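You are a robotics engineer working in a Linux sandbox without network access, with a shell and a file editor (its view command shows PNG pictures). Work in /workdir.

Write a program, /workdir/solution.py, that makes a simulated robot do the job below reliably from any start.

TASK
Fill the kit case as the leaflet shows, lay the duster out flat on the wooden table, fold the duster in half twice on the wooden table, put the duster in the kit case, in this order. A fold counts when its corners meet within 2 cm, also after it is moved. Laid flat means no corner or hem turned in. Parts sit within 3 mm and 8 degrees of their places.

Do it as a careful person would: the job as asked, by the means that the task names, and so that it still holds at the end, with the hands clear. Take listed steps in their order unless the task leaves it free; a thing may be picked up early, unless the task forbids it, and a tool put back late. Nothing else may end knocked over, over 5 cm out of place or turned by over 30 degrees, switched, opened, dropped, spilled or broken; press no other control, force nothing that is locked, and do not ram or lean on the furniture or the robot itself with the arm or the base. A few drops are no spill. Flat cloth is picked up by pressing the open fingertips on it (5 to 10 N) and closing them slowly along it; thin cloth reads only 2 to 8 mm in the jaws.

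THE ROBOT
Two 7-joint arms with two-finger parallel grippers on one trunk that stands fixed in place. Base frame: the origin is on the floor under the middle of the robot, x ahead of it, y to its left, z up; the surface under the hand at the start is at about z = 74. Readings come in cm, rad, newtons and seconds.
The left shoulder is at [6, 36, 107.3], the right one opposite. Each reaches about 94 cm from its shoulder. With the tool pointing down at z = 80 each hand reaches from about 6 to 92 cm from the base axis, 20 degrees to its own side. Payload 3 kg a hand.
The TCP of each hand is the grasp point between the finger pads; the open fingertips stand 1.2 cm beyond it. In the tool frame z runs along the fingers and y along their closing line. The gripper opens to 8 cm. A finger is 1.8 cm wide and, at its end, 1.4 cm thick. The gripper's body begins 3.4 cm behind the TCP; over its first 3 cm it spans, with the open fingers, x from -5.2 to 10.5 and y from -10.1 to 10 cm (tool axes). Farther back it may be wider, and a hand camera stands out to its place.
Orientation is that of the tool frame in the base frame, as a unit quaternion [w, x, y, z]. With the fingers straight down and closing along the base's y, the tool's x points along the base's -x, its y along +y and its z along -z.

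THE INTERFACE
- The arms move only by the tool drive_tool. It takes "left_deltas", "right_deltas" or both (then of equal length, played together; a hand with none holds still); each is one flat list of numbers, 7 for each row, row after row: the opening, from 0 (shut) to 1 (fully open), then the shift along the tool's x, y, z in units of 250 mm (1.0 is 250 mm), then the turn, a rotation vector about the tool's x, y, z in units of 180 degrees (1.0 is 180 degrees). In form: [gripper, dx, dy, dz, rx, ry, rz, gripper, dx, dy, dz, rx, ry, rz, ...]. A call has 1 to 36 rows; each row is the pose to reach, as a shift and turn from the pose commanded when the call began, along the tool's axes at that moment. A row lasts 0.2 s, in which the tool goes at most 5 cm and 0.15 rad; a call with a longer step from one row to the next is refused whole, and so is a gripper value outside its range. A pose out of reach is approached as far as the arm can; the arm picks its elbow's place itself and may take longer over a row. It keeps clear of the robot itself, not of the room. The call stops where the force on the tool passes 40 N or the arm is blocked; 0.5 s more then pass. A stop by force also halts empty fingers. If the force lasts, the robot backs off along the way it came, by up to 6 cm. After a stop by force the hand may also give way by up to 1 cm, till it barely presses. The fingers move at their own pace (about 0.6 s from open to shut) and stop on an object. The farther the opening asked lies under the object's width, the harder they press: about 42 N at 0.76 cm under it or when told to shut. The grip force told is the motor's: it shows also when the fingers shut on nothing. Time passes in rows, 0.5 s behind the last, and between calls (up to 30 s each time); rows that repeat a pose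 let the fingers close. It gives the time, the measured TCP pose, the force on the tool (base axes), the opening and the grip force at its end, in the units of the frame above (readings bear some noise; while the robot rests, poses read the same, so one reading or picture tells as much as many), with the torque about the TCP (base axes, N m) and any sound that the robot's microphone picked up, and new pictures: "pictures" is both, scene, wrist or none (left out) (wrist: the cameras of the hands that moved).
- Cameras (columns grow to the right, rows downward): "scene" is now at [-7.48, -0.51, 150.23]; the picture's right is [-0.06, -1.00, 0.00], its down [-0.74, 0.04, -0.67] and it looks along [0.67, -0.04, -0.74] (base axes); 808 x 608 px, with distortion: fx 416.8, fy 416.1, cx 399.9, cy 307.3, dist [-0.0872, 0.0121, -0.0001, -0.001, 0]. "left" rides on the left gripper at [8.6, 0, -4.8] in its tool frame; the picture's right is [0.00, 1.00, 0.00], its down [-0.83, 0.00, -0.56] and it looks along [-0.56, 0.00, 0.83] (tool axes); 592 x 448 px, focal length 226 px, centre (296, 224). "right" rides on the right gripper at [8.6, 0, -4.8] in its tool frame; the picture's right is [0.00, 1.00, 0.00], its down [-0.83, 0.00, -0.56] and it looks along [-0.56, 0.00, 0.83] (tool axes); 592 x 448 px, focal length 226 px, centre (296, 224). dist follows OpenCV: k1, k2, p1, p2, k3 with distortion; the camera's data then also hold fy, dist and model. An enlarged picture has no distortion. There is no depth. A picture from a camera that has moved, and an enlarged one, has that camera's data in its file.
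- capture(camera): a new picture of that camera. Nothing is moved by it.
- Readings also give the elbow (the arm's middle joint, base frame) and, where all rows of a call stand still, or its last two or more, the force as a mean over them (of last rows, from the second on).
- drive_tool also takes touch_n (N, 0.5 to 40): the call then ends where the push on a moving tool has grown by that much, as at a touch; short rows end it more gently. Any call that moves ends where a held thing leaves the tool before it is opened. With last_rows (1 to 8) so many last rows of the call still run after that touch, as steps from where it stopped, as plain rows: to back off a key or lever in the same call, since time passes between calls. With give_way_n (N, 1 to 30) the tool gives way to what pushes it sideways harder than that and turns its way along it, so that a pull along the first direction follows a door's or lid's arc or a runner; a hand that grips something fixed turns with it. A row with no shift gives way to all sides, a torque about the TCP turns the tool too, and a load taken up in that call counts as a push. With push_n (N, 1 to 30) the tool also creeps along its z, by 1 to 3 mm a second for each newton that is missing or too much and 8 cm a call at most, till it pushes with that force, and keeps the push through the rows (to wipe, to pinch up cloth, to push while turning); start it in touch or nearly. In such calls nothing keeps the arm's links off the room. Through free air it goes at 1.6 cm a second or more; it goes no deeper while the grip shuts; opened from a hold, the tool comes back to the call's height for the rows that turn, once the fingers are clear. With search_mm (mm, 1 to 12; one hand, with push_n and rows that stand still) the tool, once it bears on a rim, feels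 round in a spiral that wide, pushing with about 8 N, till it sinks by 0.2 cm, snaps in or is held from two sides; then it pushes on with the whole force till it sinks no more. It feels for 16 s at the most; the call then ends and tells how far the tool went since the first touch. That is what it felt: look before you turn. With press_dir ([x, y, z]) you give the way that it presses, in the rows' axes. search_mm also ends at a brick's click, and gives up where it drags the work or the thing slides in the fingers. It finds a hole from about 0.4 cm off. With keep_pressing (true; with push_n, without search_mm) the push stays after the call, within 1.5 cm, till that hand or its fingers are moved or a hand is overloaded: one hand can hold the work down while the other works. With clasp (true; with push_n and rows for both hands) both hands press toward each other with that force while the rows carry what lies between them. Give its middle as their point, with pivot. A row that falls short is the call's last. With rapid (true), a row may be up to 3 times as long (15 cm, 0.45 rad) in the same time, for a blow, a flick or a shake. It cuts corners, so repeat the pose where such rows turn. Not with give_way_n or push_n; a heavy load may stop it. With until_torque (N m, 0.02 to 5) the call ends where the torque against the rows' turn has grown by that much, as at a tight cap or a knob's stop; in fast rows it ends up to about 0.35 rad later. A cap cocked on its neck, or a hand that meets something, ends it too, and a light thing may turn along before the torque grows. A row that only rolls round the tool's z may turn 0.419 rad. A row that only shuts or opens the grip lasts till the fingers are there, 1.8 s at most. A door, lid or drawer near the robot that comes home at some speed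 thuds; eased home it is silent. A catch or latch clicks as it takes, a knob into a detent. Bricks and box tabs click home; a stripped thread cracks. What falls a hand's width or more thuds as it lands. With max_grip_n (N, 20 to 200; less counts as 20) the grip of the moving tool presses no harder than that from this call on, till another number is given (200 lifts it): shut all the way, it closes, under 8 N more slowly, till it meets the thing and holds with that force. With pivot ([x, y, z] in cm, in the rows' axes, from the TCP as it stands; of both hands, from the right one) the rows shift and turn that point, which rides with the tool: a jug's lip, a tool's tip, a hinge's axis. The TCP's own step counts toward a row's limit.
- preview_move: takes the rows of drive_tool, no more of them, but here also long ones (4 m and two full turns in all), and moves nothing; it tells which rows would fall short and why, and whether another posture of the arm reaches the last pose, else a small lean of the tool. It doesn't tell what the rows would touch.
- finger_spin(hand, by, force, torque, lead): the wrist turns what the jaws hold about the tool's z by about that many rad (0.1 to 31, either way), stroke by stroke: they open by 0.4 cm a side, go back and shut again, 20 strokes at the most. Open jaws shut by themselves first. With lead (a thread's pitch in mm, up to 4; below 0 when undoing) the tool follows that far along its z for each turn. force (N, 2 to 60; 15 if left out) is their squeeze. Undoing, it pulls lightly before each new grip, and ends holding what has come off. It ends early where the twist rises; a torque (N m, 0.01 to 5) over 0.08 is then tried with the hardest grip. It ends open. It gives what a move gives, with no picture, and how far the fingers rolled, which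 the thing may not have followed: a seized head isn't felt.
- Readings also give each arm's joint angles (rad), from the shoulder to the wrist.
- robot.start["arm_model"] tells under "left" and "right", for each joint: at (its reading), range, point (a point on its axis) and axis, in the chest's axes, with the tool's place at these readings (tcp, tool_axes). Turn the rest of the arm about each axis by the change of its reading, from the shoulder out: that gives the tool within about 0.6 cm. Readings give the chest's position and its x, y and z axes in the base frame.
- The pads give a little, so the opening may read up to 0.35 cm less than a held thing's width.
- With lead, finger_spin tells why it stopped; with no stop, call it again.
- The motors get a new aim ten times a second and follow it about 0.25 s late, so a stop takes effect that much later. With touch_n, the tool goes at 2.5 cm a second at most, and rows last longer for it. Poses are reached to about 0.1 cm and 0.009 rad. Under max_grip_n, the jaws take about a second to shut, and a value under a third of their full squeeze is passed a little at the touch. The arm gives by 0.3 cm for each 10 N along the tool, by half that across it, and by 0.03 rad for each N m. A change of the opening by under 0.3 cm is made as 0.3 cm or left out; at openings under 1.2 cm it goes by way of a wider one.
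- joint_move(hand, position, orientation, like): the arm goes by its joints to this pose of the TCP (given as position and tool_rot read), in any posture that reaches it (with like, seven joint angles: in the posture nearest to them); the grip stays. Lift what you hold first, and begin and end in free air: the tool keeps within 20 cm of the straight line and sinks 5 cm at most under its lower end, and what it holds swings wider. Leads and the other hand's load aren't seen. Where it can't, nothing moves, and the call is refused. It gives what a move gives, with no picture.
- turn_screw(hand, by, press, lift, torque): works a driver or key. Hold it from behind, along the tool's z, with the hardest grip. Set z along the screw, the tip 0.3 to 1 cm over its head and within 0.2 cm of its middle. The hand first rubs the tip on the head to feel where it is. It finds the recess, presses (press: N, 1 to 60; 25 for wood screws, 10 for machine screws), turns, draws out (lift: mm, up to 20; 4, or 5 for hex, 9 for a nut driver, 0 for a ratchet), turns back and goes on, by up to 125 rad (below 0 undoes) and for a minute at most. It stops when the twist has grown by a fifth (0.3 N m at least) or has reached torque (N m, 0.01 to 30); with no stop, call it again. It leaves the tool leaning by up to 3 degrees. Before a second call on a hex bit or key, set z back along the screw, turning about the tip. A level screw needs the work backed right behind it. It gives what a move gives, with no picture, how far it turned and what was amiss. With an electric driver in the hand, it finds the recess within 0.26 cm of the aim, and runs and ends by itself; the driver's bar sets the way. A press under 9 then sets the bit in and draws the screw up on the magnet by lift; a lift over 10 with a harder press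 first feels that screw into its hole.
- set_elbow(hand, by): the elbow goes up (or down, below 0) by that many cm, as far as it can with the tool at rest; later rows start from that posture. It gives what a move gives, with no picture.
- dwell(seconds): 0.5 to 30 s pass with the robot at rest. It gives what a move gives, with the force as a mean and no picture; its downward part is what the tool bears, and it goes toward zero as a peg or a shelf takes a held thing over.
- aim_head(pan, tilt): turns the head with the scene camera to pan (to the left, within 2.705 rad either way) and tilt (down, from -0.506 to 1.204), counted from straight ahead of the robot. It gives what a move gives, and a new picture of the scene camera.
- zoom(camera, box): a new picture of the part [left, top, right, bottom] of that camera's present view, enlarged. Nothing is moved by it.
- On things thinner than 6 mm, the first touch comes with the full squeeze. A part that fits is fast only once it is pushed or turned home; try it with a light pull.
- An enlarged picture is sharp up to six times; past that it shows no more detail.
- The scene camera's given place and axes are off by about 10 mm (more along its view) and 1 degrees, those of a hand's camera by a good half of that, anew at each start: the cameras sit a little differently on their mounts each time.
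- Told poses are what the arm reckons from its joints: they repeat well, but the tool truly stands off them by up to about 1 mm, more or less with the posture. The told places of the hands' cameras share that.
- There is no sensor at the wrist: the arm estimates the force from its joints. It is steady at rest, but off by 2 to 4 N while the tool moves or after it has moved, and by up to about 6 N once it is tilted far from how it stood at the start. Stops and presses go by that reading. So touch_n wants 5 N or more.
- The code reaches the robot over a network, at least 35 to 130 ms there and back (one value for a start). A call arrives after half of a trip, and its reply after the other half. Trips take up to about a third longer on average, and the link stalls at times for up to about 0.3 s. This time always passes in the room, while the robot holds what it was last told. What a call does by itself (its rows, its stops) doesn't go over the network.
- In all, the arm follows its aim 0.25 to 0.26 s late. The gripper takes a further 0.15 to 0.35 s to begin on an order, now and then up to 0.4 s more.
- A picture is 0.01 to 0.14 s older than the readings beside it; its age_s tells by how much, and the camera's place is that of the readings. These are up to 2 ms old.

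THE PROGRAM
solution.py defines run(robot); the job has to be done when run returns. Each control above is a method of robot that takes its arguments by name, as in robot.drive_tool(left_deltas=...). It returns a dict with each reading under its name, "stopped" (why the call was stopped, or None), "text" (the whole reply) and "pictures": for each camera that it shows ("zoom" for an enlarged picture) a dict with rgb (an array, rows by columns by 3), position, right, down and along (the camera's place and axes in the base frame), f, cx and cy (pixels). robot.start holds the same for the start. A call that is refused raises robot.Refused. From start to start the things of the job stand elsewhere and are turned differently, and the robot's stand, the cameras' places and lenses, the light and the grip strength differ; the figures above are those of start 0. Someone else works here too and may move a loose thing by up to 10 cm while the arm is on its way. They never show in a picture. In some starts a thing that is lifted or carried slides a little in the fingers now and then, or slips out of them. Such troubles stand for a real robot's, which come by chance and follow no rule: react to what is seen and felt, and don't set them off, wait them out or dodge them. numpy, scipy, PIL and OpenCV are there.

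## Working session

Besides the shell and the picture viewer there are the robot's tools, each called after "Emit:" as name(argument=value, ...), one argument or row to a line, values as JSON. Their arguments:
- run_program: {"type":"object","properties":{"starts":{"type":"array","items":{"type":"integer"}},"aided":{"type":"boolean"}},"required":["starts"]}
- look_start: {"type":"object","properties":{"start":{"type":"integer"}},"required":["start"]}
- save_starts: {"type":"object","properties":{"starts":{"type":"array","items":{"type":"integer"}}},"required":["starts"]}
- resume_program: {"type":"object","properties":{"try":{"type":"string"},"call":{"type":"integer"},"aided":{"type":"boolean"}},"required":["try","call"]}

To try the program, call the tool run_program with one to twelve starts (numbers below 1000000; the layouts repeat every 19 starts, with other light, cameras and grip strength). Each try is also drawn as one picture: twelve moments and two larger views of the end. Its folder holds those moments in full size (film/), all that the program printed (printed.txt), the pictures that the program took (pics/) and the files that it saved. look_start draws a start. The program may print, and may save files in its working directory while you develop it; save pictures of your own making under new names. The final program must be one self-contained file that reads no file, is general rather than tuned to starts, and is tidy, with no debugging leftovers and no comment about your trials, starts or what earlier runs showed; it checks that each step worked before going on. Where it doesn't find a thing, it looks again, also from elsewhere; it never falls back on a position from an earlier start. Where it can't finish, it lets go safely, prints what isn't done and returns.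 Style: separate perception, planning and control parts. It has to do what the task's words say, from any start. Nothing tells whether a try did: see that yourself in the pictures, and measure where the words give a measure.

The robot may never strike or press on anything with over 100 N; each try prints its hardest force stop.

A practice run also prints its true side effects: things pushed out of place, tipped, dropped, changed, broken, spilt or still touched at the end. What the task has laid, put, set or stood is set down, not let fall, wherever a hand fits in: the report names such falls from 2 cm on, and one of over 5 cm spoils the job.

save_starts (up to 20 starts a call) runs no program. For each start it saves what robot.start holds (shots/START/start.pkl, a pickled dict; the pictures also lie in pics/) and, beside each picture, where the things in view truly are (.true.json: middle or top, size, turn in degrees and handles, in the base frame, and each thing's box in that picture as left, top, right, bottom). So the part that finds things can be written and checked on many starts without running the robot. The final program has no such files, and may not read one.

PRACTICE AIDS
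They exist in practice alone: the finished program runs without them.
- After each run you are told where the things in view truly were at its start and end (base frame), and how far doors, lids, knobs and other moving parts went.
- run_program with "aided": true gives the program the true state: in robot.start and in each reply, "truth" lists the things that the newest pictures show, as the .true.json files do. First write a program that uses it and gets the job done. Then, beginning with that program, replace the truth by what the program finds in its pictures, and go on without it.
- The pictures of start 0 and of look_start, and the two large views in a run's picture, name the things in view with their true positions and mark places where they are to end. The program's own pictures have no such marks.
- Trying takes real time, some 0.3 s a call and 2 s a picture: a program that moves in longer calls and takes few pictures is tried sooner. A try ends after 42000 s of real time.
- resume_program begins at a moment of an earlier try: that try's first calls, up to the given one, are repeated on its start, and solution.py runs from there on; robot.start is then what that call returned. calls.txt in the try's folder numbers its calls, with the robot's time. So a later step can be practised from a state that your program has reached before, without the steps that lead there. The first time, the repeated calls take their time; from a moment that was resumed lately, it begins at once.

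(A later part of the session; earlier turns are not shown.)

```bash
cd /workdir; cat src/p_duster.py
```

```text
class DusterWork:
    """Lays the duster flat, folds it twice and puts it in the case."""
    HOLDING = 0.08                   # the least opening that shows cloth between the pads
    PATIENCE = 7200                  # seconds after which the duster isn't begun anew

    def __init__(self, place):
        self.place, self.arms, self.eyes, self.table = place, place.arms, place.eyes, place.table
        self.planner = DusterPlanner(place.table, place.case)
        self.arms.obstacles = self.planner.obstacles
        self.seen_at = self.table.left - 26
        self.trailing = 0.0          # 1 if the far hem trailed when the duster was last laid, -1 if the near
        self.slack = 0.0             # how much of its length that lay had to leave in wrinkles
        self.side = None             # the side that the hem lay on by which it was last laid
        self.overhangs = False       # whether so much of it hangs over the table's edge that it may slide off
        self.folded = False          # whether it has been folded since it was last drawn out
        self.gathered = {}           # for each hand, how thick the cloth was that it last kneaded together

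    # ---- looking

    def sheet_in(self, picture, z, counts=lambda places: True):
        """The outline at height z of that part of the duster which `counts`."""
        table = self.table
        plan = Plan(picture, (table.front - 5, table.right), (table.back, table.left), z, 0.125)
        plan.seen &= counts(plan.places)
        on_case = np.all(np.abs(self.place.case.local(plan.places)) < CASE_HALF + 1, axis=-1)
        return Sheet(plan, np.where(on_case, 0.3, 0.2))

    def find_case(self):
        """Measures the case anew, since it may have been moved; False if it can't be seen."""
        place = self.place
        place.make_room_for("right")
        found = any(place.remeasure_case(picture, []) for picture in place.case_views())
        self.planner = DusterPlanner(self.table, place.case)
        self.arms.obstacles = self.planner.obstacles
        return found

    def take_view(self):
        """Takes a hand right above where the duster was seen, and the other aside; returns the first."""
        table = self.table
        hand = "left" if self.seen_at > self.planner.case_side else "right"
        view = pulled_into_reach(hand, Pose((table.front + 15, max(self.seen_at, table.right + 22), 116), 0, 20))
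        aside = Pose((table.front + 4, np.clip(view.position[1] - 42, table.right + 20, -25), 110))
        step = {"left": view, "right": aside} if hand == "left" else {"left": self.place.park("left"), "right": view}
        if not self.place.go(step, opening=FULL_OPENING):
            return None
        for tangled in filter(self.arms.is_tangled, HANDS):
            self.arms.untangle(tangled, step[tangled])
        return hand

    def look(self, z=TABLE_Z + 0.2):
        """The duster's outline at height z, seen from right above it."""
        elsewhere = [self.place.case.middle[1], self.planner.lane - 10, self.planner.lane + 30]
        for _ in range(8):
            hand = self.take_view()
            picture = hand and self.eyes.look(hand)
            sheet = picture and self.sheet_in(picture, z)
            if not (sheet and sheet.found):
                self.seen_at = elsewhere.pop() if elsewhere else self.seen_at
            elif abs(sheet.middle[1] - self.seen_at) > 12:
                self.seen_at = sheet.middle[1]
            else:
                outline = np.c_[sheet.outline, np.full(len(sheet.outline), z)]
                closer = self.sheet_in(self.eyes.enlarge(hand, picture, outline, 2.0), z)
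                self.overhangs = np.sum(sheet.outline[:, 0] < self.table.front + 0.3) * OUTLINE_STEP > 12
                return closer if closer.found else sheet
        raise Unfinished("the duster can't be found")

    def seen_reach(self, corner, outward, slope):
        """How far outward the corner of the folded duster seems to reach in a slanting view, or None."""
        for step in self.planner.views(corner, outward * np.sign(slope), abs(slope))[:3]:
            (hand,) = step
            self.place.make_room_for(hand)
            if self.place.go(step, opening=FULL_OPENING):
                picture = self.eyes.enlarge(hand, self.eyes.look(hand), corner[None] - at(outward * 4, 0), 8.0)
                sheet = self.sheet_in(picture, corner[2])
                if sheet.found:
                    return sheet.reach(outward)
        return None

    def corners_meet(self, sheet, floor):
        """Whether the four corners of the duster, folded twice, lie close on each other.

        One that stands up seems to reach farther when it is seen across the duster than from outside.
        """
        corners = sheet.quadrilateral()
        corner, outward = at(corners[2], floor + 0.1), unit(corners[2] - corners[0])
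        across, outside = (self.seen_reach(corner, outward, slope) for slope in (1.0, -0.7))
        return across is None or outside is None or across - outside < 1.7

    # ---- taking and letting go

    def holds(self, hand):
        return self.arms.opening[hand] == 0 and self.arms.width(hand) > self.HOLDING

    def knead(self, pinches, shares, more=0.0):
        """Presses the fingertips on the cloth, and moves them along it through these shares of their opening."""
        now = self.arms.poses(pinches)
        rows = [{hand: pose.shifted(pose.axes[:, 1] * 0.03 * (k % 2)) for hand, pose in now.items()}
                for k in range(len(shares))]
        openings = [{hand: pinch.opening * share for hand, pinch in pinches.items()} for share in shares]
        push = max(pinch.push for pinch in pinches.values()) + more
        if not self.arms.press(rows, openings, push, max_grip_n=30):
            self.arms.send([self.arms.poses(pinches)], openings[-1:])

    def sweep_shut(self, hands):
        """Lowers the open fingertips till they touch, and closes them without pressing."""
        for hand in hands:
            self.arms.shift([hand], UP * -1.1, pace=0.12, touch_n=5)
        self.arms.jaws(hands, 0.0, 4, max_grip_n=200)

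    def pinch(self, pinches, more=0.0):
        """Pinches the cloth; False if the hands can't get there."""
        start = {hand: pose.shifted(UP * 0.55) for hand, pose in poses_of(pinches).items()}
        if not self.place.approach(start, {hand: pinch.opening for hand, pinch in pinches.items()}):
            self.planner.refused += poses_of(pinches).items()
            return False
        pressed = {hand: pinch for hand, pinch in pinches.items() if pinch.push}
        if pressed:
            self.knead(pressed, (1, 1, 1, 1, 0.85, 0.7, 0.55, 0.4, 0.2, 0, 0), more)
            self.gathered.update({hand: self.arms.width(hand) for hand in pressed})
        swept = [hand for hand, pinch in pinches.items() if not pinch.push]
        if swept:
            self.sweep_shut(swept)
        self.arms.shift(pinches, UP * 0.6, max_grip_n=200)
        return True

    def take(self, pinches):
        """Pinches up the cloth, once more with a hand that comes up empty; True if all hands hold it."""
        if len(pinches) == 1 and not any(map(self.holds, HANDS)):
            self.place.make_room_for(*pinches)
        if self.pinch(pinches):
            empty = {hand: pinch for hand, pinch in pinches.items() if not self.holds(hand)}
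            if not empty or (self.pinch(empty, 3.0) and all(self.holds(hand) for hand in pinches)):
                self.planner.refused = []
                return True
        self.set_down()
        return False

    def release(self, hands, opening=7.0):
        self.arms.jaws(hands, opening)
        self.arms.rise(hands, 82, pace=2.5)

    def carry(self, steps, pace):
        """Takes the duster through steps; if that fails, sets it down."""
        if all(map(self.holds, steps[0])) and self.arms.move(*steps, pace=pace) and all(map(self.holds, steps[-1])):
            return True
        self.set_down()
        return False

    def set_down(self):
        """Lets the duster go on the table: where it is, if it has hardly left it, else on a free spot."""
        arms, holding = self.arms, [hand for hand in HANDS if self.holds(hand)]
        spot, poses = np.array([self.table.front + 18, self.planner.lane + 5]), arms.poses(holding)
        if holding and not self.overhangs and all(
                pose.position[2] < 83 and self.table.holds(pose.position, 2)
                and pose.position[1] > self.planner.case_side + 3 for pose in poses.values()):
            arms.move(landed(poses), pace=2.0)
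        elif len(holding) == 2:
            pair = Pair(poses)
            arms.move(*pair.swing(spot, 92, 92), pair.step(spot, PINCH_Z + 1.5), pace=2.5)
        elif holding:
            self.place.make_room_for(*holding)
            arms.rise(holding, 100)
            arms.move(*({hand: leaned_into_reach(hand, Pose(at(spot, z), WRIST_MIDDLE[hand])) for hand in holding}
                        for z in (105, PINCH_Z + 3)), pace=2.5)
        self.release(HANDS)
        self.seen_at = spot[1]

    # ---- laying flat

    def drag_out(self, sheet, tips):
        """Hangs the duster from the first tip in reach and draws it along the table.

        Returns where that tip ends, if the duster was drawn out in full.
        """
        if self.folded:              # farther in, the fingers get the top layer alone
            tips = [tip.shifted(tip.inward * 3.5) for tip in tips]
        for hand, tip in itertools.product(HANDS, tips):
            pinches = cheapest(self.planner.pinches(hand, sheet, tip))
            if pinches:
                break
        else:
            raise Unfinished("the duster lies out of reach")
        steps = self.planner.drag(hand)
        up = leaned_into_reach(hand, pinches[0].pose.raised_to(92 if hand == "left" else 112))
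        if not (self.take({hand: pinches[0]}) and self.carry([{hand: up}], 3.5) and self.carry(steps[:1], 3.5)
                and self.carry(steps[1:], 2.5)):
            return None
        head = self.arms.pose(hand).position[:2]
        self.release([hand], 4.0)
        self.seen_at, self.trailing, self.side, self.folded = head[1] - 18, 0.0, None, False
        return head if hand == "left" else None

    def spread(self, plan):
        arms = self.arms
        if all(self.take(pinches) and self.carry(steps, 3.5) for pinches, steps in plan.takes()):
            arms.move(plan.stretched(), pace=0.4, touch_n=6)
            if self.carry(plan.lay(Pair(arms.poses()).span - 0.9), 2.0):
                self.release(HANDS)
                self.seen_at, self.trailing, self.slack = plan.lane, -plan.way, plan.slack

    def likely_hems(self, sheet):
        """The pairs of tips to lay the duster by, the best first.

        What is turned in at a hem stays so while that hem is held. So the hems take turns, and the
        nearly open duster is turned the same way from one lay to the next: each of them gets to trail.
        """
        costs = {0: 0.0, 1: 0.2, -1: 0.2, 2: 0.6 if sheet.area < 900 else 3.0}
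        if self.side is not None:
            costs[2 if self.side == 2 else 0] += 3.0
        if self.side in (1, -1) and sheet.area > 900:
            costs[-self.side] += 1.0
        rated = [(cost + costs[side_of(a, b)], (a, b)) for cost, a, b in hems(sheet) if cost < 1.2]
        return cheapest(choice for choice in rated if choice[0] < 2.2)

    def lay_by_hem(self, sheet):
        """Lays the duster by its likeliest hem, after sliding that within good reach; False if there is none."""
        for tips in self.likely_hems(sheet)[:4]:
            strokes = self.planner.fetches(sheet, tips)
            if strokes is None:
                continue
            for hand, press, shift in filter(None, strokes):
                self.stroke({hand: press}, {hand: shift})
            if any(strokes):
                sheet = self.look()
                tips = [sheet.tip_near(tip.place + (stroke[2][:2] if stroke else 0)) for tip, stroke in zip(tips, strokes)]
            plan = dist(*(tip.place for tip in tips)) > 15 and (
                self.planner.spread(sheet, *tips, True, 0.0) or self.planner.spread(sheet, *tips, True))
            if plan:
                self.spread(plan)
                self.side = side_of(*tips)
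            return True
        return False

    def stroke(self, presses, shifts, turn=0.0):
        """Presses fingertips on the cloth, and slides and turns them with it."""
        if len(presses) == 1:
            self.place.make_room_for(*presses)
        openings = {hand: press.opening for hand, press in presses.items()}
        if self.place.approach({hand: pose.shifted(UP * 0.45) for hand, pose in poses_of(presses).items()}, openings, 81):
            now, longest = self.arms.poses(presses), max(map(np.linalg.norm, shifts.values()))
            shares = np.r_[np.zeros(6), np.linspace(0, 1, min(3 + int(max(longest / 0.7, abs(turn) / 2)), 30)), 1]
            rows = [{hand: pose.shifted(shifts[hand] * share).turned(UP, turn * share) for hand, pose in now.items()}
                    for share in shares]
            self.arms.press(rows, [openings] * len(rows), max(press.push for press in presses.values()))
            self.arms.rise(presses, 81, pace=2.0)

    def smooth(self, sheet):
        """Draws the corners of a nearly flat duster out, two at a time."""
        for presses, shifts in self.planner.smoothing(sheet):
            self.stroke(presses, shifts)
        self.trailing = 0.0

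    def open_kite(self, sheet, head):
        """Lays the duster by the tip that it was drawn out by, and a point of its flank; False if it can't."""
        tip = sheet.tip_near(head)
        plan = self.planner.spread(sheet, tip, kite_flank(sheet, tip), False)
        if plan:
            self.spread(plan)
        return bool(plan)

    def is_slack(self, sheet, before):
        """Whether smoothing is worth while, after it gave these areas."""
        least = min(before[-1] + 15, 1060) if before else 930 - 30 * self.slack
        return len(before) < 2 and sheet.area > least and sheet.bluntness() < 2.2

    def lay_flat(self):
        """Draws the duster out, lays it by its hems and smooths it; returns the plan for its first fold."""
        head, best, idle, near, smoothed = None, 700.0, 3, 0, []
        while self.arms.readings["time"] < self.PATIENCE:
            sheet = self.look()
            near += sheet.area > 1030
            if sheet.area > 1060 and sheet.shortfall() < min(0.5 + 0.025 * near, 1.0):
                plan = self.planner.first_fold(sheet.quadrilateral(), self.trailing)
                if plan:
                    return plan
            if self.is_slack(sheet, smoothed):
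                self.smooth(sheet)
                smoothed.append(sheet.area)
                continue
            best, idle = (sheet.area, 0) if sheet.area > best + 40 else (best, idle + 1)
            smoothed, self.slack = [], 0.0
            if head is not None:
                laid = self.open_kite(sheet, head)
            else:
                laid = sheet.area > 300 and idle < (5 if sheet.area > 800 else 3) and self.lay_by_hem(sheet)
            tips = likely_corners(sheet)[:4] + [sheet.tip_at(sheet.outline[:, 0].argmin())]
            if head is not None:
                tips.sort(key=lambda tip: -dist(tip.place, head))
            head = None
            if not laid:
                head, best, idle = self.drag_out(sheet, tips), 0.0, 0
        raise Unfinished("the duster won't lie flat and neat")

    # ---- folding

    def slide_to_edge(self, sheet, plan_slide):
        """Draws the folded duster along the table till a corner overhangs; returns its corners then, or None."""
        for leeway in (0.6, 0.6, 0.8, 1.2):
            corners = sheet.folded_corners()
            slide = plan_slide(corners, leeway)
            if not slide:
                return corners if slide is None else None
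            self.stroke(*slide)
            sheet = self.look()
        return None

    def take_at_edge(self, is_neat, plan_slide, take):
        """Slides the duster to the table's edge if it is neatly folded, and takes it; returns the plan, or None."""
        for attempt in range(2):
            sheet = self.look()
            corners = self.slide_to_edge(sheet, plan_slide) if attempt or is_neat(sheet) else None
            plan = None if corners is None else take(corners)
            if plan or corners is None:
                return plan
        return None

    def scoop(self, plan):
        """Closes the jaws on an overhanging corner; False if the hand can't get there."""
        arms, (above, *way) = self.arms, plan.way_in()
        self.place.make_room_for(plan.hand)
        if not (self.place.go(above, opening=FULL_OPENING) and arms.can_reach(way)):
            return False
        if arms.move(way[0], pace=0.5, touch_n=10) and arms.move(*way[1:], pace=0.7):
            arms.play(plan.closing())
            return True
        arms.move(way[0], above, pace=1.5)
        return False

    def grips(self, hand, layers):
        """Whether so many layers of cloth lie flat between the pads."""
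        return abs(self.arms.width(hand) - 0.05 - 0.0975 * layers) < 0.06

    def take_middle(self, plan):
        """Pinches both ends of the middle line, and once more where the cloth comes up in more than one ridge."""
        if not self.take(plan.pinches):
            return False
        crooked = {hand: pinch for hand, pinch in plan.pinches.items() if self.gathered[hand] > 0.325}
        if not crooked:
            return True
        self.knead(crooked, (0, 0, 0, 0, 0.2, 0.4, 0.55, 0.7, 0.85, 1, 1.1, 1.1))
        return self.take({hand: pinch.shifted(at(heading(pinch.pose.yaw) * -0.5, 0)) for hand, pinch in crooked.items()})

    def first_fold(self, plan):
        """Lays the flat duster down doubled, and pushes its crease over."""
        self.trailing, self.side, self.folded = 0.0, None, True
        if self.take_middle(plan) and self.carry(plan.lift(), 2.2) and self.carry(plan.lay(), 1.6):
            self.arms.play(plan.push_over())
            self.seen_at = plan.centre[1]

    def take_end(self, corners):
        """Takes the right end of the duster, folded once, in both hands; returns the plan for it, or None."""
        plan = next((plan for plan in self.planner.turnovers(corners) if self.scoop(plan.scoop)), None)
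        if plan is None:
            return None
        if self.grips("left", 2) and any(self.pinch({"right": plan.pinch}, more) and self.holds("right")
                                         for more in (0, 3)):
            return plan
        self.release(["right"])
        self.arms.play(plan.scoop.undoing())
        return None

    def aim(self, plan):
        """Looks where the end that stays lies now; False if it isn't there."""
        end = np.array([at(corner - plan.along * back, TABLE_Z) for corner in (plan.near, plan.far) for back in (0, 8)])
        sheet = self.sheet_in(self.eyes.enlarge("left", self.eyes.look("left"), end, 4.0), TABLE_Z + 0.3,
                              lambda places: (plan.near - places) @ plan.along < 9)
        if not sheet.found:
            return False
        _, far, near, _ = sheet.quadrilateral()
        if dist(near, plan.near) > 5 or abs(dist(near, far) - HALF_FOLD) > 2:
            return False
        plan.aim_at(near, near + unit(far - near) * HALF_FOLD)
        return True

    def second_fold(self):
        """Carries one end of the duster, folded once, over on to the other; True if it gets there."""
        plan = self.take_at_edge(Sheet.is_half, self.planner.slide_half, self.take_end)
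        if not (plan and self.carry(plan.rise(), 1.6)):
            return False
        if not self.aim(plan):
            self.set_down()
            return False
        if not self.carry(plan.fall(), 1.2):
            return False
        self.arms.play(plan.letting_go("right"))
        self.place.make_room_for("left")
        self.arms.play(plan.letting_go("left"))
        self.seen_at = plan.near[1] - 9
        return True

    # ---- putting it away

    def take_corners(self, corners):
        """Takes the duster, folded twice, by its four corners; returns the plan for it, or None."""
        self.find_case()
        plan = next(filter(self.scoop, self.planner.scoops(corners)), None)
        if plan is None or self.grips("right", 4):
            return plan
        self.arms.play(plan.undoing())
        return None

    def stow(self):
        """Lays the folded duster in the tray; True if it gets there."""
        plan = self.take_at_edge(lambda sheet: sheet.is_quarter() and self.corners_meet(sheet, TABLE_Z),
                                 self.planner.slide_quarter, self.take_corners)
        if plan is None:
            return False
        over, *lay = self.planner.stow(plan)
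        if not (self.carry(plan.lift() + [over], 2.0) and self.carry(lay, 1.4)):
            return False
        return self.arms.play(self.planner.leave(plan))

    def is_stowed(self):
        self.find_case()
        self.seen_at = self.place.case.middle[1]
        sheet = self.look(TRAY_Z + 0.4)
        return self.planner.is_stowed(sheet) and self.corners_meet(sheet, TRAY_Z)

    def run(self):
        """Goes through the steps, and begins anew from the flat duster where one of them goes wrong."""
        while True:
            self.find_case()
            self.first_fold(self.lay_flat())
            if self.second_fold() and self.stow() and self.is_stowed():
                return
```

```bash
cd /workdir; cat src/h_plan_duster.py
```

```text
PINCH_Z = TABLE_Z + FINGERTIP + 0.2


def tipped(point, *angles):
    """The pose in which the middle between the fingertips is at a point."""
    return Pose(point - Pose((0, 0, 0), *angles).place([0, 0, FINGERTIP]), *angles)


class Pinch:
    """Where open fingertips close on the cloth: pressed on it, or with no `push`, from either side of it."""

    def __init__(self, site, yaw, pitch, opening, push=7.0, floor=TABLE_Z, roll=0.0):
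        self.pose = resting(tipped(at(site, floor), yaw, pitch, roll), opening, floor + 0.15)
        self.opening, self.push = opening, push

    def shifted(self, shift):
        other = copy.copy(self)
        other.pose = self.pose.shifted(shift)
        return other

    def fingertips(self):
        """The corners of the two fingertips' ends."""
        half = self.opening / 2
        return self.pose.place([[[x, side * y, FINGERTIP] for x in (-0.9, 0.9) for y in (half, half + 1.4)]
                                for side in (-1, 1)])


def poses_of(pinches):
    return {hand: pinch.pose for hand, pinch in pinches.items()}


class Pair:
    """Two hands that hold the duster between them, and move as one."""

    def __init__(self, step):
        across = (step["left"].position - step["right"].position)[:2]
        self.middle = (step["left"].position + step["right"].position)[:2] / 2
        self.span = float(np.linalg.norm(across))
        self.turn = wrap(bearing(across) - 90)
        self.angles = {hand: unwound(hand, step[hand]).angles - [self.turn, 0, 0] for hand in HANDS}

    def splayed(self, angle, lean):
        """The pair whose jaws close at this angle to the held edge, mirroring each other, and lean toward the robot."""
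        pair = copy.copy(self)
        yaws = {hand: yaw - wrap(yaw - SIDE[hand] * angle, 180) for hand, (yaw, _, _) in self.angles.items()}
        pair.angles = {hand: np.array([yaw, *-lean * heading(yaw)]) for hand, yaw in yaws.items()}
        return pair

    def step(self, middle, z, span=None, turn=0.0):
        half = heading(90 + turn) * (self.span if span is None else span) / 2
        return {hand: leaned_into_reach(hand, Pose(at(middle + SIDE[hand] * half, z),
                                                   *self.angles[hand] + [turn, 0, 0]))
                for hand in HANDS}

    def can_turn(self, middle, turn=0.0):
        """Whether both wrists get to this turn without unwinding."""
        return all(abs(self.angles[hand][0] + turn - WRIST_MIDDLE[hand]
                       - bearing(pose.position - SHOULDER[hand])) < 150
                   for hand, pose in self.step(middle, 100, None, turn).items())

    def swing(self, middle, low, high, turn=0.0):
        """Steps that lift the duster straight up to `low`, then carry and turn it on the way up."""
        return [self.step(self.middle + (middle - self.middle) * share, low + (high - low) * share ** 0.7,
                          None, self.turn + (turn - self.turn) * share) for share in np.linspace(0, 1, 6)]


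def landed(step):
    """The step with the hands so low that their fingers can just open."""
    return {hand: resting(pose, 7.0, TABLE_Z + 0.45) for hand, pose in step.items()}


class Spread:
    """A plan to hold the duster up taut by two tips, and to draw it down on the table.

    The hands start to lift it from the step `held`, and lay it through the (x, z) of `path`.
    That leaves `slack` cm of its length in wrinkles.
    """

    def __init__(self, pinches, held, pair, lane, path, slack):
        self.pinches, self.held, self.pair = pinches, held, pair
        self.lane, self.path, self.slack = lane, path, slack
        self.way = np.sign(path[-1][0] - path[0][0])
        self.hang = np.array([min(path[0][0], path[-1][0]) + (16 if self.way > 0 else 12), lane])

    def lift(self):
        return Pair(self.held).swing(self.hang, 90, self.path[0][1])

    def takes(self):
        """(pinches, steps that follow them): a hand that has to make room for the other comes first."""
        early = {hand: pinch for hand, pinch in self.pinches.items() if self.held[hand] is not pinch.pose}
        late = {hand: pinch for hand, pinch in self.pinches.items() if hand not in early}
        return [({hand: pinch}, [{hand: pinch.pose.shifted(UP * 4)}, {hand: self.held[hand]}])
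                for hand, pinch in early.items()] + [(late, self.lift())]

    def stretched(self):
        return Pair(self.held).step(self.hang, self.path[0][1], min(Pair(poses_of(self.pinches)).span + 16, 44))

    def lay(self, span):
        places = [*self.path[:-2], *np.linspace(*self.path[-2:], 4)]
        steps = [self.pair.step((x, self.lane + max(span - 31, 0) / 2), z, span) for x, z in places]
        return steps[:-1] + [landed(steps[-1])]


class Fold:
    """A plan to lift the flat duster by its middle line, and to lay it down doubled round `centre`.

    The hanging halves are drawn in over the table's front edge, which brushes both backward.
    """
    OPENING = 5.5

    def __init__(self, pinches, front, centre):
        self.pinches, self.front, self.centre = pinches, front, centre
        self.pair, self.length = Pair(poses_of(pinches)), HALF_FOLD - self.OPENING / 2

    def step(self, x, z):
        return self.pair.step(np.array([x, self.centre[1]]), z)

    def lift(self):
        z = PINCH_Z + self.length + 3.2
        return self.pair.swing(np.array([self.front + 5, self.centre[1]]), z, z) + [self.step(self.front - 2, z)]

    def lay(self):
        z, end = PINCH_Z + self.length - 3.5, self.centre[0] + self.length - HALF_FOLD / 2 + 0.7
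        places = [(self.front - 2, z), *np.linspace((self.front + 9, z), (end, PINCH_Z + 0.9), 6)[:-1]]
        return [self.step(*place) for place in places] + [landed(self.step(end, PINCH_Z))]

    def push_over(self):
        """(step, opening) with which the jaws open on the move, so that the crease falls forward."""
        last = self.lay()[-1]
        return [({hand: pose.shifted([x, 0, up]) for hand, pose in last.items()}, opening)
                for x, up, opening in (*np.linspace((0, 0, 0), (4.5, 0.1, 3), 7)[1:],
                                       *np.linspace((4.5, 0.1, 3), (5.5, 5, 3), 5)[1:])]


def slant_of(corners):
    """How far the folded duster with these corners is turned from lying square to the table's edge."""
    return bearing(corners[:2].sum(0) - corners[2:].sum(0) - perp(corners[1:3].sum(0) - corners[::3].sum(0)))


class Scoop:
    """A plan to take the folded duster by a corner that hangs over the table's front edge.

    The fingers point along the bearing `way`, and down. One of them comes up under the
    corner, and the other closes down on it.
    """
    OVERHANG, BITE, ROLL = 2.8, 2.9, 38

    def __init__(self, hand, front, corner, slant, way):
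        self.hand, self.side = hand, np.sign(way)
        self.attitude = Pose((0, 0, 0), way - 90 * self.side, 0, self.ROLL * self.side)
        x = front - 0.35 - 0.9 * abs(heading(way)[1])
        self.entry = at(corner + heading(slant) * (x - corner[0]), TABLE_Z)
        self.held = self.entry[:2] + [0, self.side * self.BITE]      # the duster's point at the fingertips
        self.pitch = slant - 45 - way        # the hand's pitch when the diagonal of a square hangs plumb

    def step(self, under, up, opening=FULL_OPENING):
        """The step in which the lower fingertip is so far under the corner, and so far above the table."""
        fingertip = self.attitude.place([0, -self.side * opening / 2, FINGERTIP])
        return {self.hand: self.attitude.moved_to(self.entry + [0, self.side * under, up] - fingertip)}

    def way_in(self):
        return [self.step(*place) for place in ((-3, 6), (-3, -3), (1.7, -3), (2.0, -1.2), (self.BITE, 0.6))]

    def closing(self):
        """(step, opening) with which the jaws shut, while the lower finger keeps its place under the cloth."""
        return [(self.step(self.BITE, 0.6 + (FULL_OPENING - opening) * 0.15, max(opening, 0.6)), opening)
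                for opening in (*np.linspace(FULL_OPENING, 0.6, 9)[1:], 0.0)]

    def undoing(self):
        """(step, opening) with which the jaws lay the corner back, and leave it."""
        return self.closing()[-2::-1] + [(self.step(*place), FULL_OPENING) for place in ((1, 0), (-3, 0), (-3, 6))]

    def lift(self):
        """Steps that peel a square off the table along its diagonal."""
        start, inward = self.closing()[-1][0][self.hand].position, at(heading(-45), 0)
        return [{self.hand: leaned_into_reach(self.hand, Pose(start + inward * along + UP * up, 45, pitch, roll))}
                for along, up, pitch, roll in ((2, 5, self.pitch / 2, -30), (7, 13, self.pitch, -15),
                                               (14, 26, self.pitch, 0))]


class Turnover:
    """A plan to carry the right end of the duster, folded once, over on to its left end.

    The left hand scoops its two corners, and the right hand pinches the end of the crease.
    The hands lean away from each other, since one arm has to pass behind the other.
    """
    # share of the way, height, the left hand's pitch and roll, the right hand's lean
    RISE = ((0.06, 3.5, -14, 30, 18), (0.2, 8, -20, 18, 22), (0.38, 11.8, -14, 8, 26), (0.5, 12.4, -8, 2, 27))
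    FALL = ((0.6, 10.6, -2, -5, 27), (0.73, 7.8, 2, -14, 27), (0.88, 3.4, 2, -23, 24), (0.97, 0.8, 0, -25, 20),
            (1.0, 0.0, 0, -25, 19))
    RELEASE = 2.3                    # the left fingertips' height in the end; any lower, they crease the corners

    def __init__(self, front, corners, way):
        slant = slant_of(corners)
        inward, along = heading(slant), heading(slant + 90)
        self.scoop = Scoop("left", front, corners[3], slant, way)
        self.pinch = Pinch(corners[0] + along * 2.2 - inward * 1.95, slant + 180, -16, 5.0, 9.0, roll=-3)
        self.bite = np.array([inward, along]) @ (self.scoop.held - corners[3])
        self.starts = [pose.place([0, 0, FINGERTIP]) for pose in (self.scoop.closing()[-1][0]["left"], self.pinch.pose)]
        self.aim_at(corners[2], corners[1])

    def aim_at(self, near, far):
        """Sets the places of the two corners of the end that stays."""
        self.near, self.far, self.slant = near, far, bearing(far - near)
        inward, self.along = heading(self.slant), heading(self.slant + 90)
        self.ends = [at(near + inward * (self.bite[0] - 0.95) - self.along * (self.bite[1] + 0.45), TABLE_Z + self.RELEASE),
                     at(far - inward * 2.5 - self.along * 4.1, TABLE_Z + 1.9)]

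    def step(self, share, up, pitch, roll, lean):
        left, right = (start + (end - start) * share + UP * up for start, end in zip(self.starts, self.ends))
        return {"left": tipped(left, self.slant * min(2 * share, 1) - 0.85 * roll, pitch, roll),
                "right": leaned_into_reach("right", tipped(right, self.slant + 180, -lean))}

    def rise(self):
        return [self.step(*row) for row in self.RISE]

    def fall(self):
        return [self.step(*row) for row in self.FALL]

    def letting_go(self, hand):
        """(step, opening) with which a hand's rear finger lays over what the jaws have held upright."""
        length, up, roll = (3.5, 1.2, 0) if hand == "left" else (6.0, 0.5, -15)
        pose = self.fall()[-1][hand]
        moves = [(share, up * share) for share in np.linspace(0, 1, 3 + int(length))[1:]]
        moves += [(1, up + more) for more in (1, 2, 3.5)]
        return [({hand: tipped(pose.place([0, 0, FINGERTIP]) + at(self.along * length * share, z),
                               *pose.angles + [0, 0, roll * share])}, min(length * share, 3.0)) for share, z in moves]


def hems(sheet):
    """(cost, tip, tip) of the stretches of the outline that may be hems, counter-clockwise.

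    The duster's own corners stand far out and are pointed. A hem runs fairly straight
    between them, and shows its full length once the duster lies mostly open.
    """
    ends = [sheet.tip_at(tip.index + way * int(run / OUTLINE_STEP - 3))
            for tip in sheet.tips if tip.crisp for way, run in zip((-1, 1), tip.runs)]
    ends = [end for end in ends if dist(end.place, sheet.tip_near(end.place).place) > 4]
    found, openness = [], np.clip((sheet.area - 500) / 300, 0, 1)
    for a, b in itertools.permutations(sheet.tips + ends, 2):
        excess, count = dist(a.place, b.place) - DUSTER_SIDE, (b.index - a.index) % len(sheet.outline)
        if -14 < excess < 3 and count < len(sheet.outline) / 2:
            doubt = sum(np.clip(tip.angle - 92, 0, 50) / 27 - dist(tip.place, sheet.middle) / 7.2 for tip in (a, b))
            misfit = min(sheet.bulge(sheet.stretch(a.index, count)), 8) + openness * max(-0.8 - excess, 0)
            found.append((3 + doubt + 0.28 * misfit + 3.7 * max(excess - 0.3 - 0.7 * openness, 0), a, b))
    return found


def side_of(a, b):
    """Where the hem from tip a to tip b lies: 0 on the far side, 1 left, -1 right, 2 next to the robot."""
    facing = wrap(bearing(b.place - a.place) - 90)
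    return 2 if abs(facing) > 125 else int(np.sign(facing)) * int(abs(facing) > 45)


def likely_corners(sheet):
    """The tips: first those that stand out like the duster's own corners and lie near the robot."""
    return cheapest((max(tip.angle, 90) - 40 * tip.crisp - 4 * np.clip(min(tip.runs), 10, 20)
                     - 2 * dist(tip.place, sheet.middle) + tip.place[0], tip) for tip in sheet.tips)


def kite_flank(sheet, head):
    """The point on the side of the trailing end, after the duster was dragged by `head`."""
    spokes = sheet.outline - head.place
    reach = np.linalg.norm(spokes, axis=1)
    aside = np.abs(spokes @ perp(unit(spokes[reach.argmax()])))
    return sheet.tip_at(int(np.where(reach > min(DUSTER_SIDE, reach.max() - 3), aside, -1).argmax()))


class DusterPlanner:
    """Works out where the hands take the duster, and where they lay it down."""

    def __init__(self, table, case):
        self.table, self.case = table, case
        self.obstacles = fixtures(table) + case_solids(case) + [
            Solid.box(case.place([ROW_X, 0], TABLE_Z), [3.0, 10.0, 10.0], about(UP, case.yaw))]
        self.case_side = case.place([CASE_HALF, CASE_HALF * [-1, 1]])[:, 1].max()
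        self.lane = max(self.case_side + 20, 0.0)
        # the slant and the y of its right end with which the duster, folded once, suits both arms
        self.strip_slant = -np.clip(56.5 - 1.3 * table.front, 11, 24)
        self.strip_end = max(self.case_side + 4.2 - 0.31 * self.strip_slant,
                             np.interp(table.front, (25, 30, 45), (-12, -18, -16)))
        self.refused = []            # (hand, pose) of pinches that the arms couldn't get to

    def allows(self, pinches):
        """Whether the hands fit at these pinches, with their fingertips on the table."""
        step = poses_of(pinches)
        if any(hand in step and dist(step[hand].position, pose.position) < 2
               and dist(step[hand].axes, pose.axes) < 0.15 for hand, pose in self.refused):
< truncated lines 291-300 >
...ch) for pinch in pinches),
                       key=lambda choice: choice[0])
        return next(((cost, pinch) for cost, pinch in rated if self.allows({hand: pinch})
                     and (not shift.any() or self.allows({hand: pinch.shifted(shift)}))), None)

    def pinches(self, hand, sheet, tip, leeway=5.0):
        """(cost, pinch) of the ways to take a tip from either side of it, at most `leeway` too far inside."""
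        depth, opening = np.clip(2.1 / np.tan(np.radians(tip.angle / 2)), 1.3, 3.5), 7.5 if tip.angle < 125 else 5.0
        choices = []
        for skew, flip in itertools.product((0, -15, 15), (0, 180)):
            aside = 0.55 * np.sign(skew) * np.sin(np.radians(tip.angle))
            for more in np.arange(0, leeway + 0.1, 1.25):
                site = tip.place + tip.inward * (depth + more) - perp(tip.inward) * aside
                choice = self.easiest(hand, (Pinch(site, bearing(tip.inward) + skew + flip, pitch, opening,
                                                   floor=self.case.floor(site)) for pitch in (0, -12, 12, -24, 24)))
                if choice:
                    cost = abs(skew) / 8 + 2 * more + choice[0] + (wrist_turn(hand, choice[1].pose) / 150) ** 2
                    choices.append((cost, choice[1]))
                    break
        for _, pinch in choices:
            if max(sheet.depth(corners).max() for corners in pinch.fingertips()) < 0.25:
                pinch.push = 0.0
        return choices

    def drag(self, hand):
        """Steps that hang the duster from one hand and draw it out along the table, to the left."""
        x, y = max(self.table.front + 16, 46), np.clip(self.case_side + 10, -16, self.table.left - 52)
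        places = ((x, y, 123), (x, y + 3, 118), (x, y + 24, 94), (x, y + 45, PINCH_Z + 1))
        if hand == "right":
            places = ((x - 4, self.lane - 5, 116), (x, self.lane, 100), (x, self.lane + 12, PINCH_Z + 2))
        return [{hand: leaned_into_reach(hand, Pose(place, WRIST_MIDDLE[hand]))} for place in places]

    def holding(self, pinches, may_swing):
        """The step from which both hands lift the duster, or None.

        Where the arms would be in each other's way, the far hand first swings its tip aside.
        """
        step = poses_of(pinches)
        near, far = sorted(HANDS, key=lambda hand: step[hand].position[0])
        pair = Pair(step)
        for swing in np.sign(pair.turn) * np.array([0, -25, -45, -60] if may_swing and abs(pair.turn) > 40 else [0]):
            held = dict(step)
            if swing:
                spoke = heading(bearing(step[far].position - step[near].position) + swing) * min(pair.span + 1, 25)
                held[far] = leaned_into_reach(far, Pose(at(step[near].position[:2] + spoke, PINCH_Z + 6),
                                                        *step[far].angles + [swing, 0, 0]))
            if is_free(self.obstacles, {far: held[far]}) and all(
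                    arms_gap(step, 2.5) > 0.6 for step in (held, *Pair(held).swing(pair.middle, 90, 100)[:3])):
                return held
        return None

    def spread(self, sheet, a, b, is_hem, leeway=5.0):
        """The best plan to spread the duster from two tips, or None.

        A hem is laid with the same face up, since turning it over twists its corners. Where that
        allows, it is drawn away from the robot, so that the table's edge wipes the trailing hem open.
        """
        away = is_hem and side_of(a, b) != 2
        tips = (b, a) if away or b.place[1] > a.place[1] else (a, b)
        turn, across = wrap(bearing(tips[0].place - tips[1].place) - 90), perp(unit(b.place - a.place))
        options = cheapest((first + second + sum(abs(wrap(pinch.pose.yaw - turn)) for pinch in (left, right)) / 120,
                            {"left": left, "right": right}) for (first, left), (second, right) in itertools.product(
                                *(self.pinches(hand, sheet, tip, leeway) for hand, tip in zip(HANDS, tips))))
        options = (pinches for pinches in options if Pair(poses_of(pinches)).can_turn((self.table.front + 14, self.lane)))
        for pinches in itertools.islice(options, 8):
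            held, inset = self.holding(pinches, away), abs((Pair(poses_of(pinches)).middle - a.place) @ across)
            plan = held and self.fit_spread(pinches, held, away, np.clip(inset, 1.2, 3.0), is_hem)
            if plan:
                return plan
        return None

    def path(self, lane, away, inset, is_hem, slack):
        """The (x, z) through which the hands lay the duster between the table's edge and the leaflet."""
        front, back = self.table.front, self.table.clear_to(lane - 19, lane + 19) - 0.7
        margin = np.clip(back - front - DUSTER_SIDE - 0.5, 1.7, 3.5) if is_hem else 9.0
        length = DUSTER_SIDE - inset
        z, first = PINCH_Z + length, min(back, front + 42)
        if away:
            return [(front - 3, z + 3), (front - 3, z - 7), (front + margin + 7.5, z - 7),
                    (front + margin + length - slack, PINCH_Z)]
        return [(first, z + 4), (first - 0.5, z), (first - 4, z - 1.5), (front + margin + inset, PINCH_Z)]

    def fit_spread(self, pinches, held, away, inset, is_hem):
        """The plan that takes the duster from these pinches clear of the room, or None."""
        for slack, (splay, lean), lane in itertools.product(
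                (0, 2, 4) if away else (0,), ((45, 0), (25, 0), (25, 12), (0, 0), (0, 12), (0, 22), (60, 0)),
                self.lane + np.array([0, 5])):
            path = self.path(lane, away, inset, is_hem, slack)
            pair = Pair(poses_of(pinches)).splayed(splay if away else -splay, lean)
            if all(pair.can_turn(np.array([x, lane])) for x, _ in path):
                plan = Spread(pinches, held, pair, lane, path, slack)
                *steps, last = plan.lay(DUSTER_SIDE - 2.5)
                if is_free(self.obstacles, last, 7.0) and all(
                        is_free(self.obstacles, step) for step in steps[:2] + plan.lift()[1::2]):
                    return plan
        return None

    def fetch(self, tip, length):
        """(hand, press, shift) of a stroke that slides a tip so far toward the middle of the work space, or None."""
        shift = at(unit([self.table.front + 16, self.lane] - tip.place) * length, 0)
        hands = sorted(HANDS, key=lambda hand: dist(SHOULDER[hand][:2], tip.place))
        for inside, hand in itertools.product((3.3, 5.5, 8), hands):
            press = self.stroke(hand, tip.place + tip.inward * inside, shift)
            if press:
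                return hand, press, shift
        return None

    def fetches(self, sheet, tips):
        """The shortest strokes after which the hem between two tips can be taken well; None if there are none.

        A tip that needn't move has no stroke.
        """
        strokes = [{0: None, **{length: self.fetch(tip, length) for length in (4.5, 8, 11)}} for tip in tips]
        for lengths in sorted(itertools.product(*strokes), key=sum)[:12]:
            chosen = [options[length] for options, length in zip(strokes, lengths)]
            if all(stroke or not length for stroke, length in zip(chosen, lengths)):
                moved = [tip.shifted(stroke[2][:2] * 0.8) if stroke else tip for tip, stroke in zip(tips, chosen)]
                if self.spread(sheet, *moved, True, 0.0):
                    return chosen
        return None

    def stroke(self, hand, site, shift):
        """The press of shut fingertips on a site, from which they are free to slide by `shift`; or None.

        They stand as upright as they can, since near the shoulder a leaning hand judders on the table.
        """
        for pitches, yaws in itertools.product(((0, 8, -8), (16, -16)), ((0, 180), (30, -30, 60, -60, 90, -90))):
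            choice = self.easiest(hand, (Pinch(site, yaw, pitch, 0.0, 6.0) for yaw in yaws for pitch in pitches), shift)
            if choice:
                return choice[1]
        return None

    def smoothing(self, sheet):
        """(presses, shifts) that draw the corners of a nearly flat duster out square, two at a time."""
        corners = sheet.quadrilateral()
        middle = corners.mean(0)
        turn = np.mean([wrap(bearing(corner - middle) - 45, 90) for corner in corners])
        spokes = heading(turn - 45 + 90 * np.arange(4)).T
        tips = np.array([max(corner, sheet.outline[(sheet.outline @ spoke).argmax()], key=spoke.dot)
                         for corner, spoke in zip(corners, spokes)])
        square = spokes * (DUSTER_SIDE + 0.4) / np.sqrt(2)
        back = self.table.clear_to(middle[1] - 19, middle[1] + 19)
        middle[0] = min(max(middle[0], self.table.front + 1 + square[:, 0].max()), back - 1.5 - square[:, 0].max())
        shifts, strokes = middle + square - tips, []
        for way, ends in sorted(((1, [1, 0]), (-1, [2, 3])), key=lambda hem: hem[0] * shifts[hem[1], 0].sum()):
            pulls = {hand: np.array([way * max(way * shifts[k, 0], 0), shifts[k, 1], 0]) for hand, k in zip(HANDS, ends)}
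            presses = {hand: self.stroke(hand, tips[k] - spokes[k] * 2.7, pulls[hand]) for hand, k in zip(HANDS, ends)}
            if all(presses.values()) and self.allows(presses):
                strokes.append((presses, pulls))
        return strokes

    def first_fold(self, corners, trailing):
        """The plan for the flat duster with these corners, or None.

        The middle line is measured from the hem that trailed, since that one lies without slack.
        """
        ends = {}
        for hand, far, near in (("right", *corners[[0, 3]]), ("left", *corners[[1, 2]])):
            slack = np.clip(DUSTER_SIDE - dist(far, near), 0, 1.2)
            ends[hand] = (far + near) / 2 + unit(near - far) * trailing * slack / 2
        across = unit(ends["left"] - ends["right"])
        choices = {hand: self.easiest(hand, (Pinch(end - SIDE[hand] * across * 1.3, bearing(-SIDE[hand] * across),
                                                   pitch, Fold.OPENING) for pitch in (0, 8, 14)))
                   for hand, end in ends.items()}
        pinches = {hand: choice[1] for hand, choice in choices.items() if choice}
        if len(pinches) < 2 or not self.allows(pinches):
            return None
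        for x, y in itertools.product((14, 12.5, 16), (0, 3, -3, 6)):
            plan = Fold(pinches, self.table.front, np.array([self.table.front + x, self.strip_end + HALF_FOLD + y]))
            if plan.pair.can_turn(plan.centre) and all(
                    is_free(self.obstacles, step, 3.0) for step in plan.lift()[-2:] + plan.lay()):
                return plan
        return None

    def slide(self, corners, k, y, slant, sites, opening, leeway):
        """(presses, shifts, turn) that slide the folded duster till its k-th corner overhangs at y, with this slant.

        None if it lies so within `leeway`, and nothing if the hands can't press on their `sites`.
        """
        goal, turn = np.array([self.table.front - Scoop.OVERHANG, y]), slant - slant_of(corners)
        if np.all(np.abs([*(goal - corners[k]), turn]) < leeway * np.array([1, 3.5, 6])):
            return None
        shifts = {hand: at(goal + about(UP, turn)[:2, :2] @ (site - corners[k]) - site, 0) for hand, site in sites.items()}
        choices = {hand: self.easiest(hand, (Pinch(site, slant - turn, pitch, opening) for pitch in (0, 8, -8)),
                                      shifts[hand]) for hand, site in sites.items()}
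        return ({hand: choice[1] for hand, choice in choices.items()}, shifts, turn) if all(choices.values()) else ()

    def slide_half(self, corners, leeway):
        inward, along = heading(slant_of(corners)), heading(slant_of(corners) + 90)
        sites = {"left": corners[2] + inward * 5.5 - along * 4, "right": corners[3] + inward * 5.5 + along * 4}
        return self.slide(corners, 3, self.strip_end, self.strip_slant, sites, 3.0, leeway)

    def slide_quarter(self, corners, leeway):
        site = corners.mean(0) - heading(slant_of(corners)) * 2
        y = np.clip(corners[2, 1], self.case_side + 20, self.strip_end + 26)
        return self.slide(corners, 2, y, 0.0, {"left": site}, 6.5, leeway)

    def turnovers(self, corners):
        """The plans to fold the duster the second time, the best first."""
        plans = (Turnover(self.table.front, corners, way) for way in (58, 64, 70))
        return [plan for plan in plans if self.allows({"right": plan.pinch})]

    def scoops(self, corners):
        """The plans to take the folded duster by its four overhanging corners, the best first."""
        return [Scoop("right", self.table.front, corners[2], slant_of(corners), way) for way in (-58, -64, -70)]

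    def in_tray(self, along, up, pitch, roll, opening=0.0):
        """A step over the tray's diagonal, in which the hand keeps as much of its pitch as it has room for."""
        place = self.case.place(TRAY_MIDDLE + heading(-45) * along, TRAY_Z + up)
        poses = [leaned_into_reach("right", Pose(place, self.case.yaw + 45, less, roll))
                 for less in np.linspace(pitch, 0, 8)]
        return {"right": max(poses, key=lambda pose: min(clearance(self.obstacles, pose, opening), 0.6))}

    def stow(self, scoop):
        """Steps that lay the hanging duster in the tray, from its far right corner to its near left."""
        return [self.in_tray(along, up, scoop.pitch, roll) for along, up, roll in (
            (9, 28, 0), (9, 22, 0), (3, 17, -8), (-3, 10.5, -15), (-6.8, 5, -15), (-7.2, 2.7, -15))]

    def views(self, target, way, slope):
        """Steps in which a hand's camera looks down on a target along `way`, at this slope from upright."""
        options = []
        for hand, distance, aside in itertools.product(HANDS, (26, 33, 40), (0, -25, 25)):
            pose = Pose((0, 0, 0), bearing(way) + aside, 0)
            pose = pose.moved_to(target + at(-way * slope, 1) * distance / np.hypot(slope, 1) - pose.place(CAMERA))
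            if is_free(self.obstacles, {hand: pose}, FULL_OPENING):
                cost = strain(hand, pose) + abs(aside) / 25 + dist(pose.position, SHOULDER[hand]) / 30 + distance / 20
                options.append((cost, {hand: pose}))
        return cheapest(options)

    def is_stowed(self, sheet):
        """Whether this is the outline of the duster lying neatly folded on the tray's floor."""
        inside = np.abs(self.case.local(sheet.outline) - TRAY_MIDDLE) < TRAY_HALF + 0.5
        return bool(inside.all()) and sheet.is_quarter(0.7)

    def leave(self, scoop):
        """(step, opening) with which the upper finger lays the held corners over, and the hand leaves the tray."""
        places = [*np.linspace((-7.2, 2.7, -15, 0), (-10, 4.4, -10, 4), 7)[1:],
                  *np.linspace((-10, 4.4, -10, 4), (-12, 9, 0, 4), 6)[1:]]
        return [(self.in_tray(along, up, scoop.pitch / 2, roll, opening), opening) for along, up, roll, opening in places]
```

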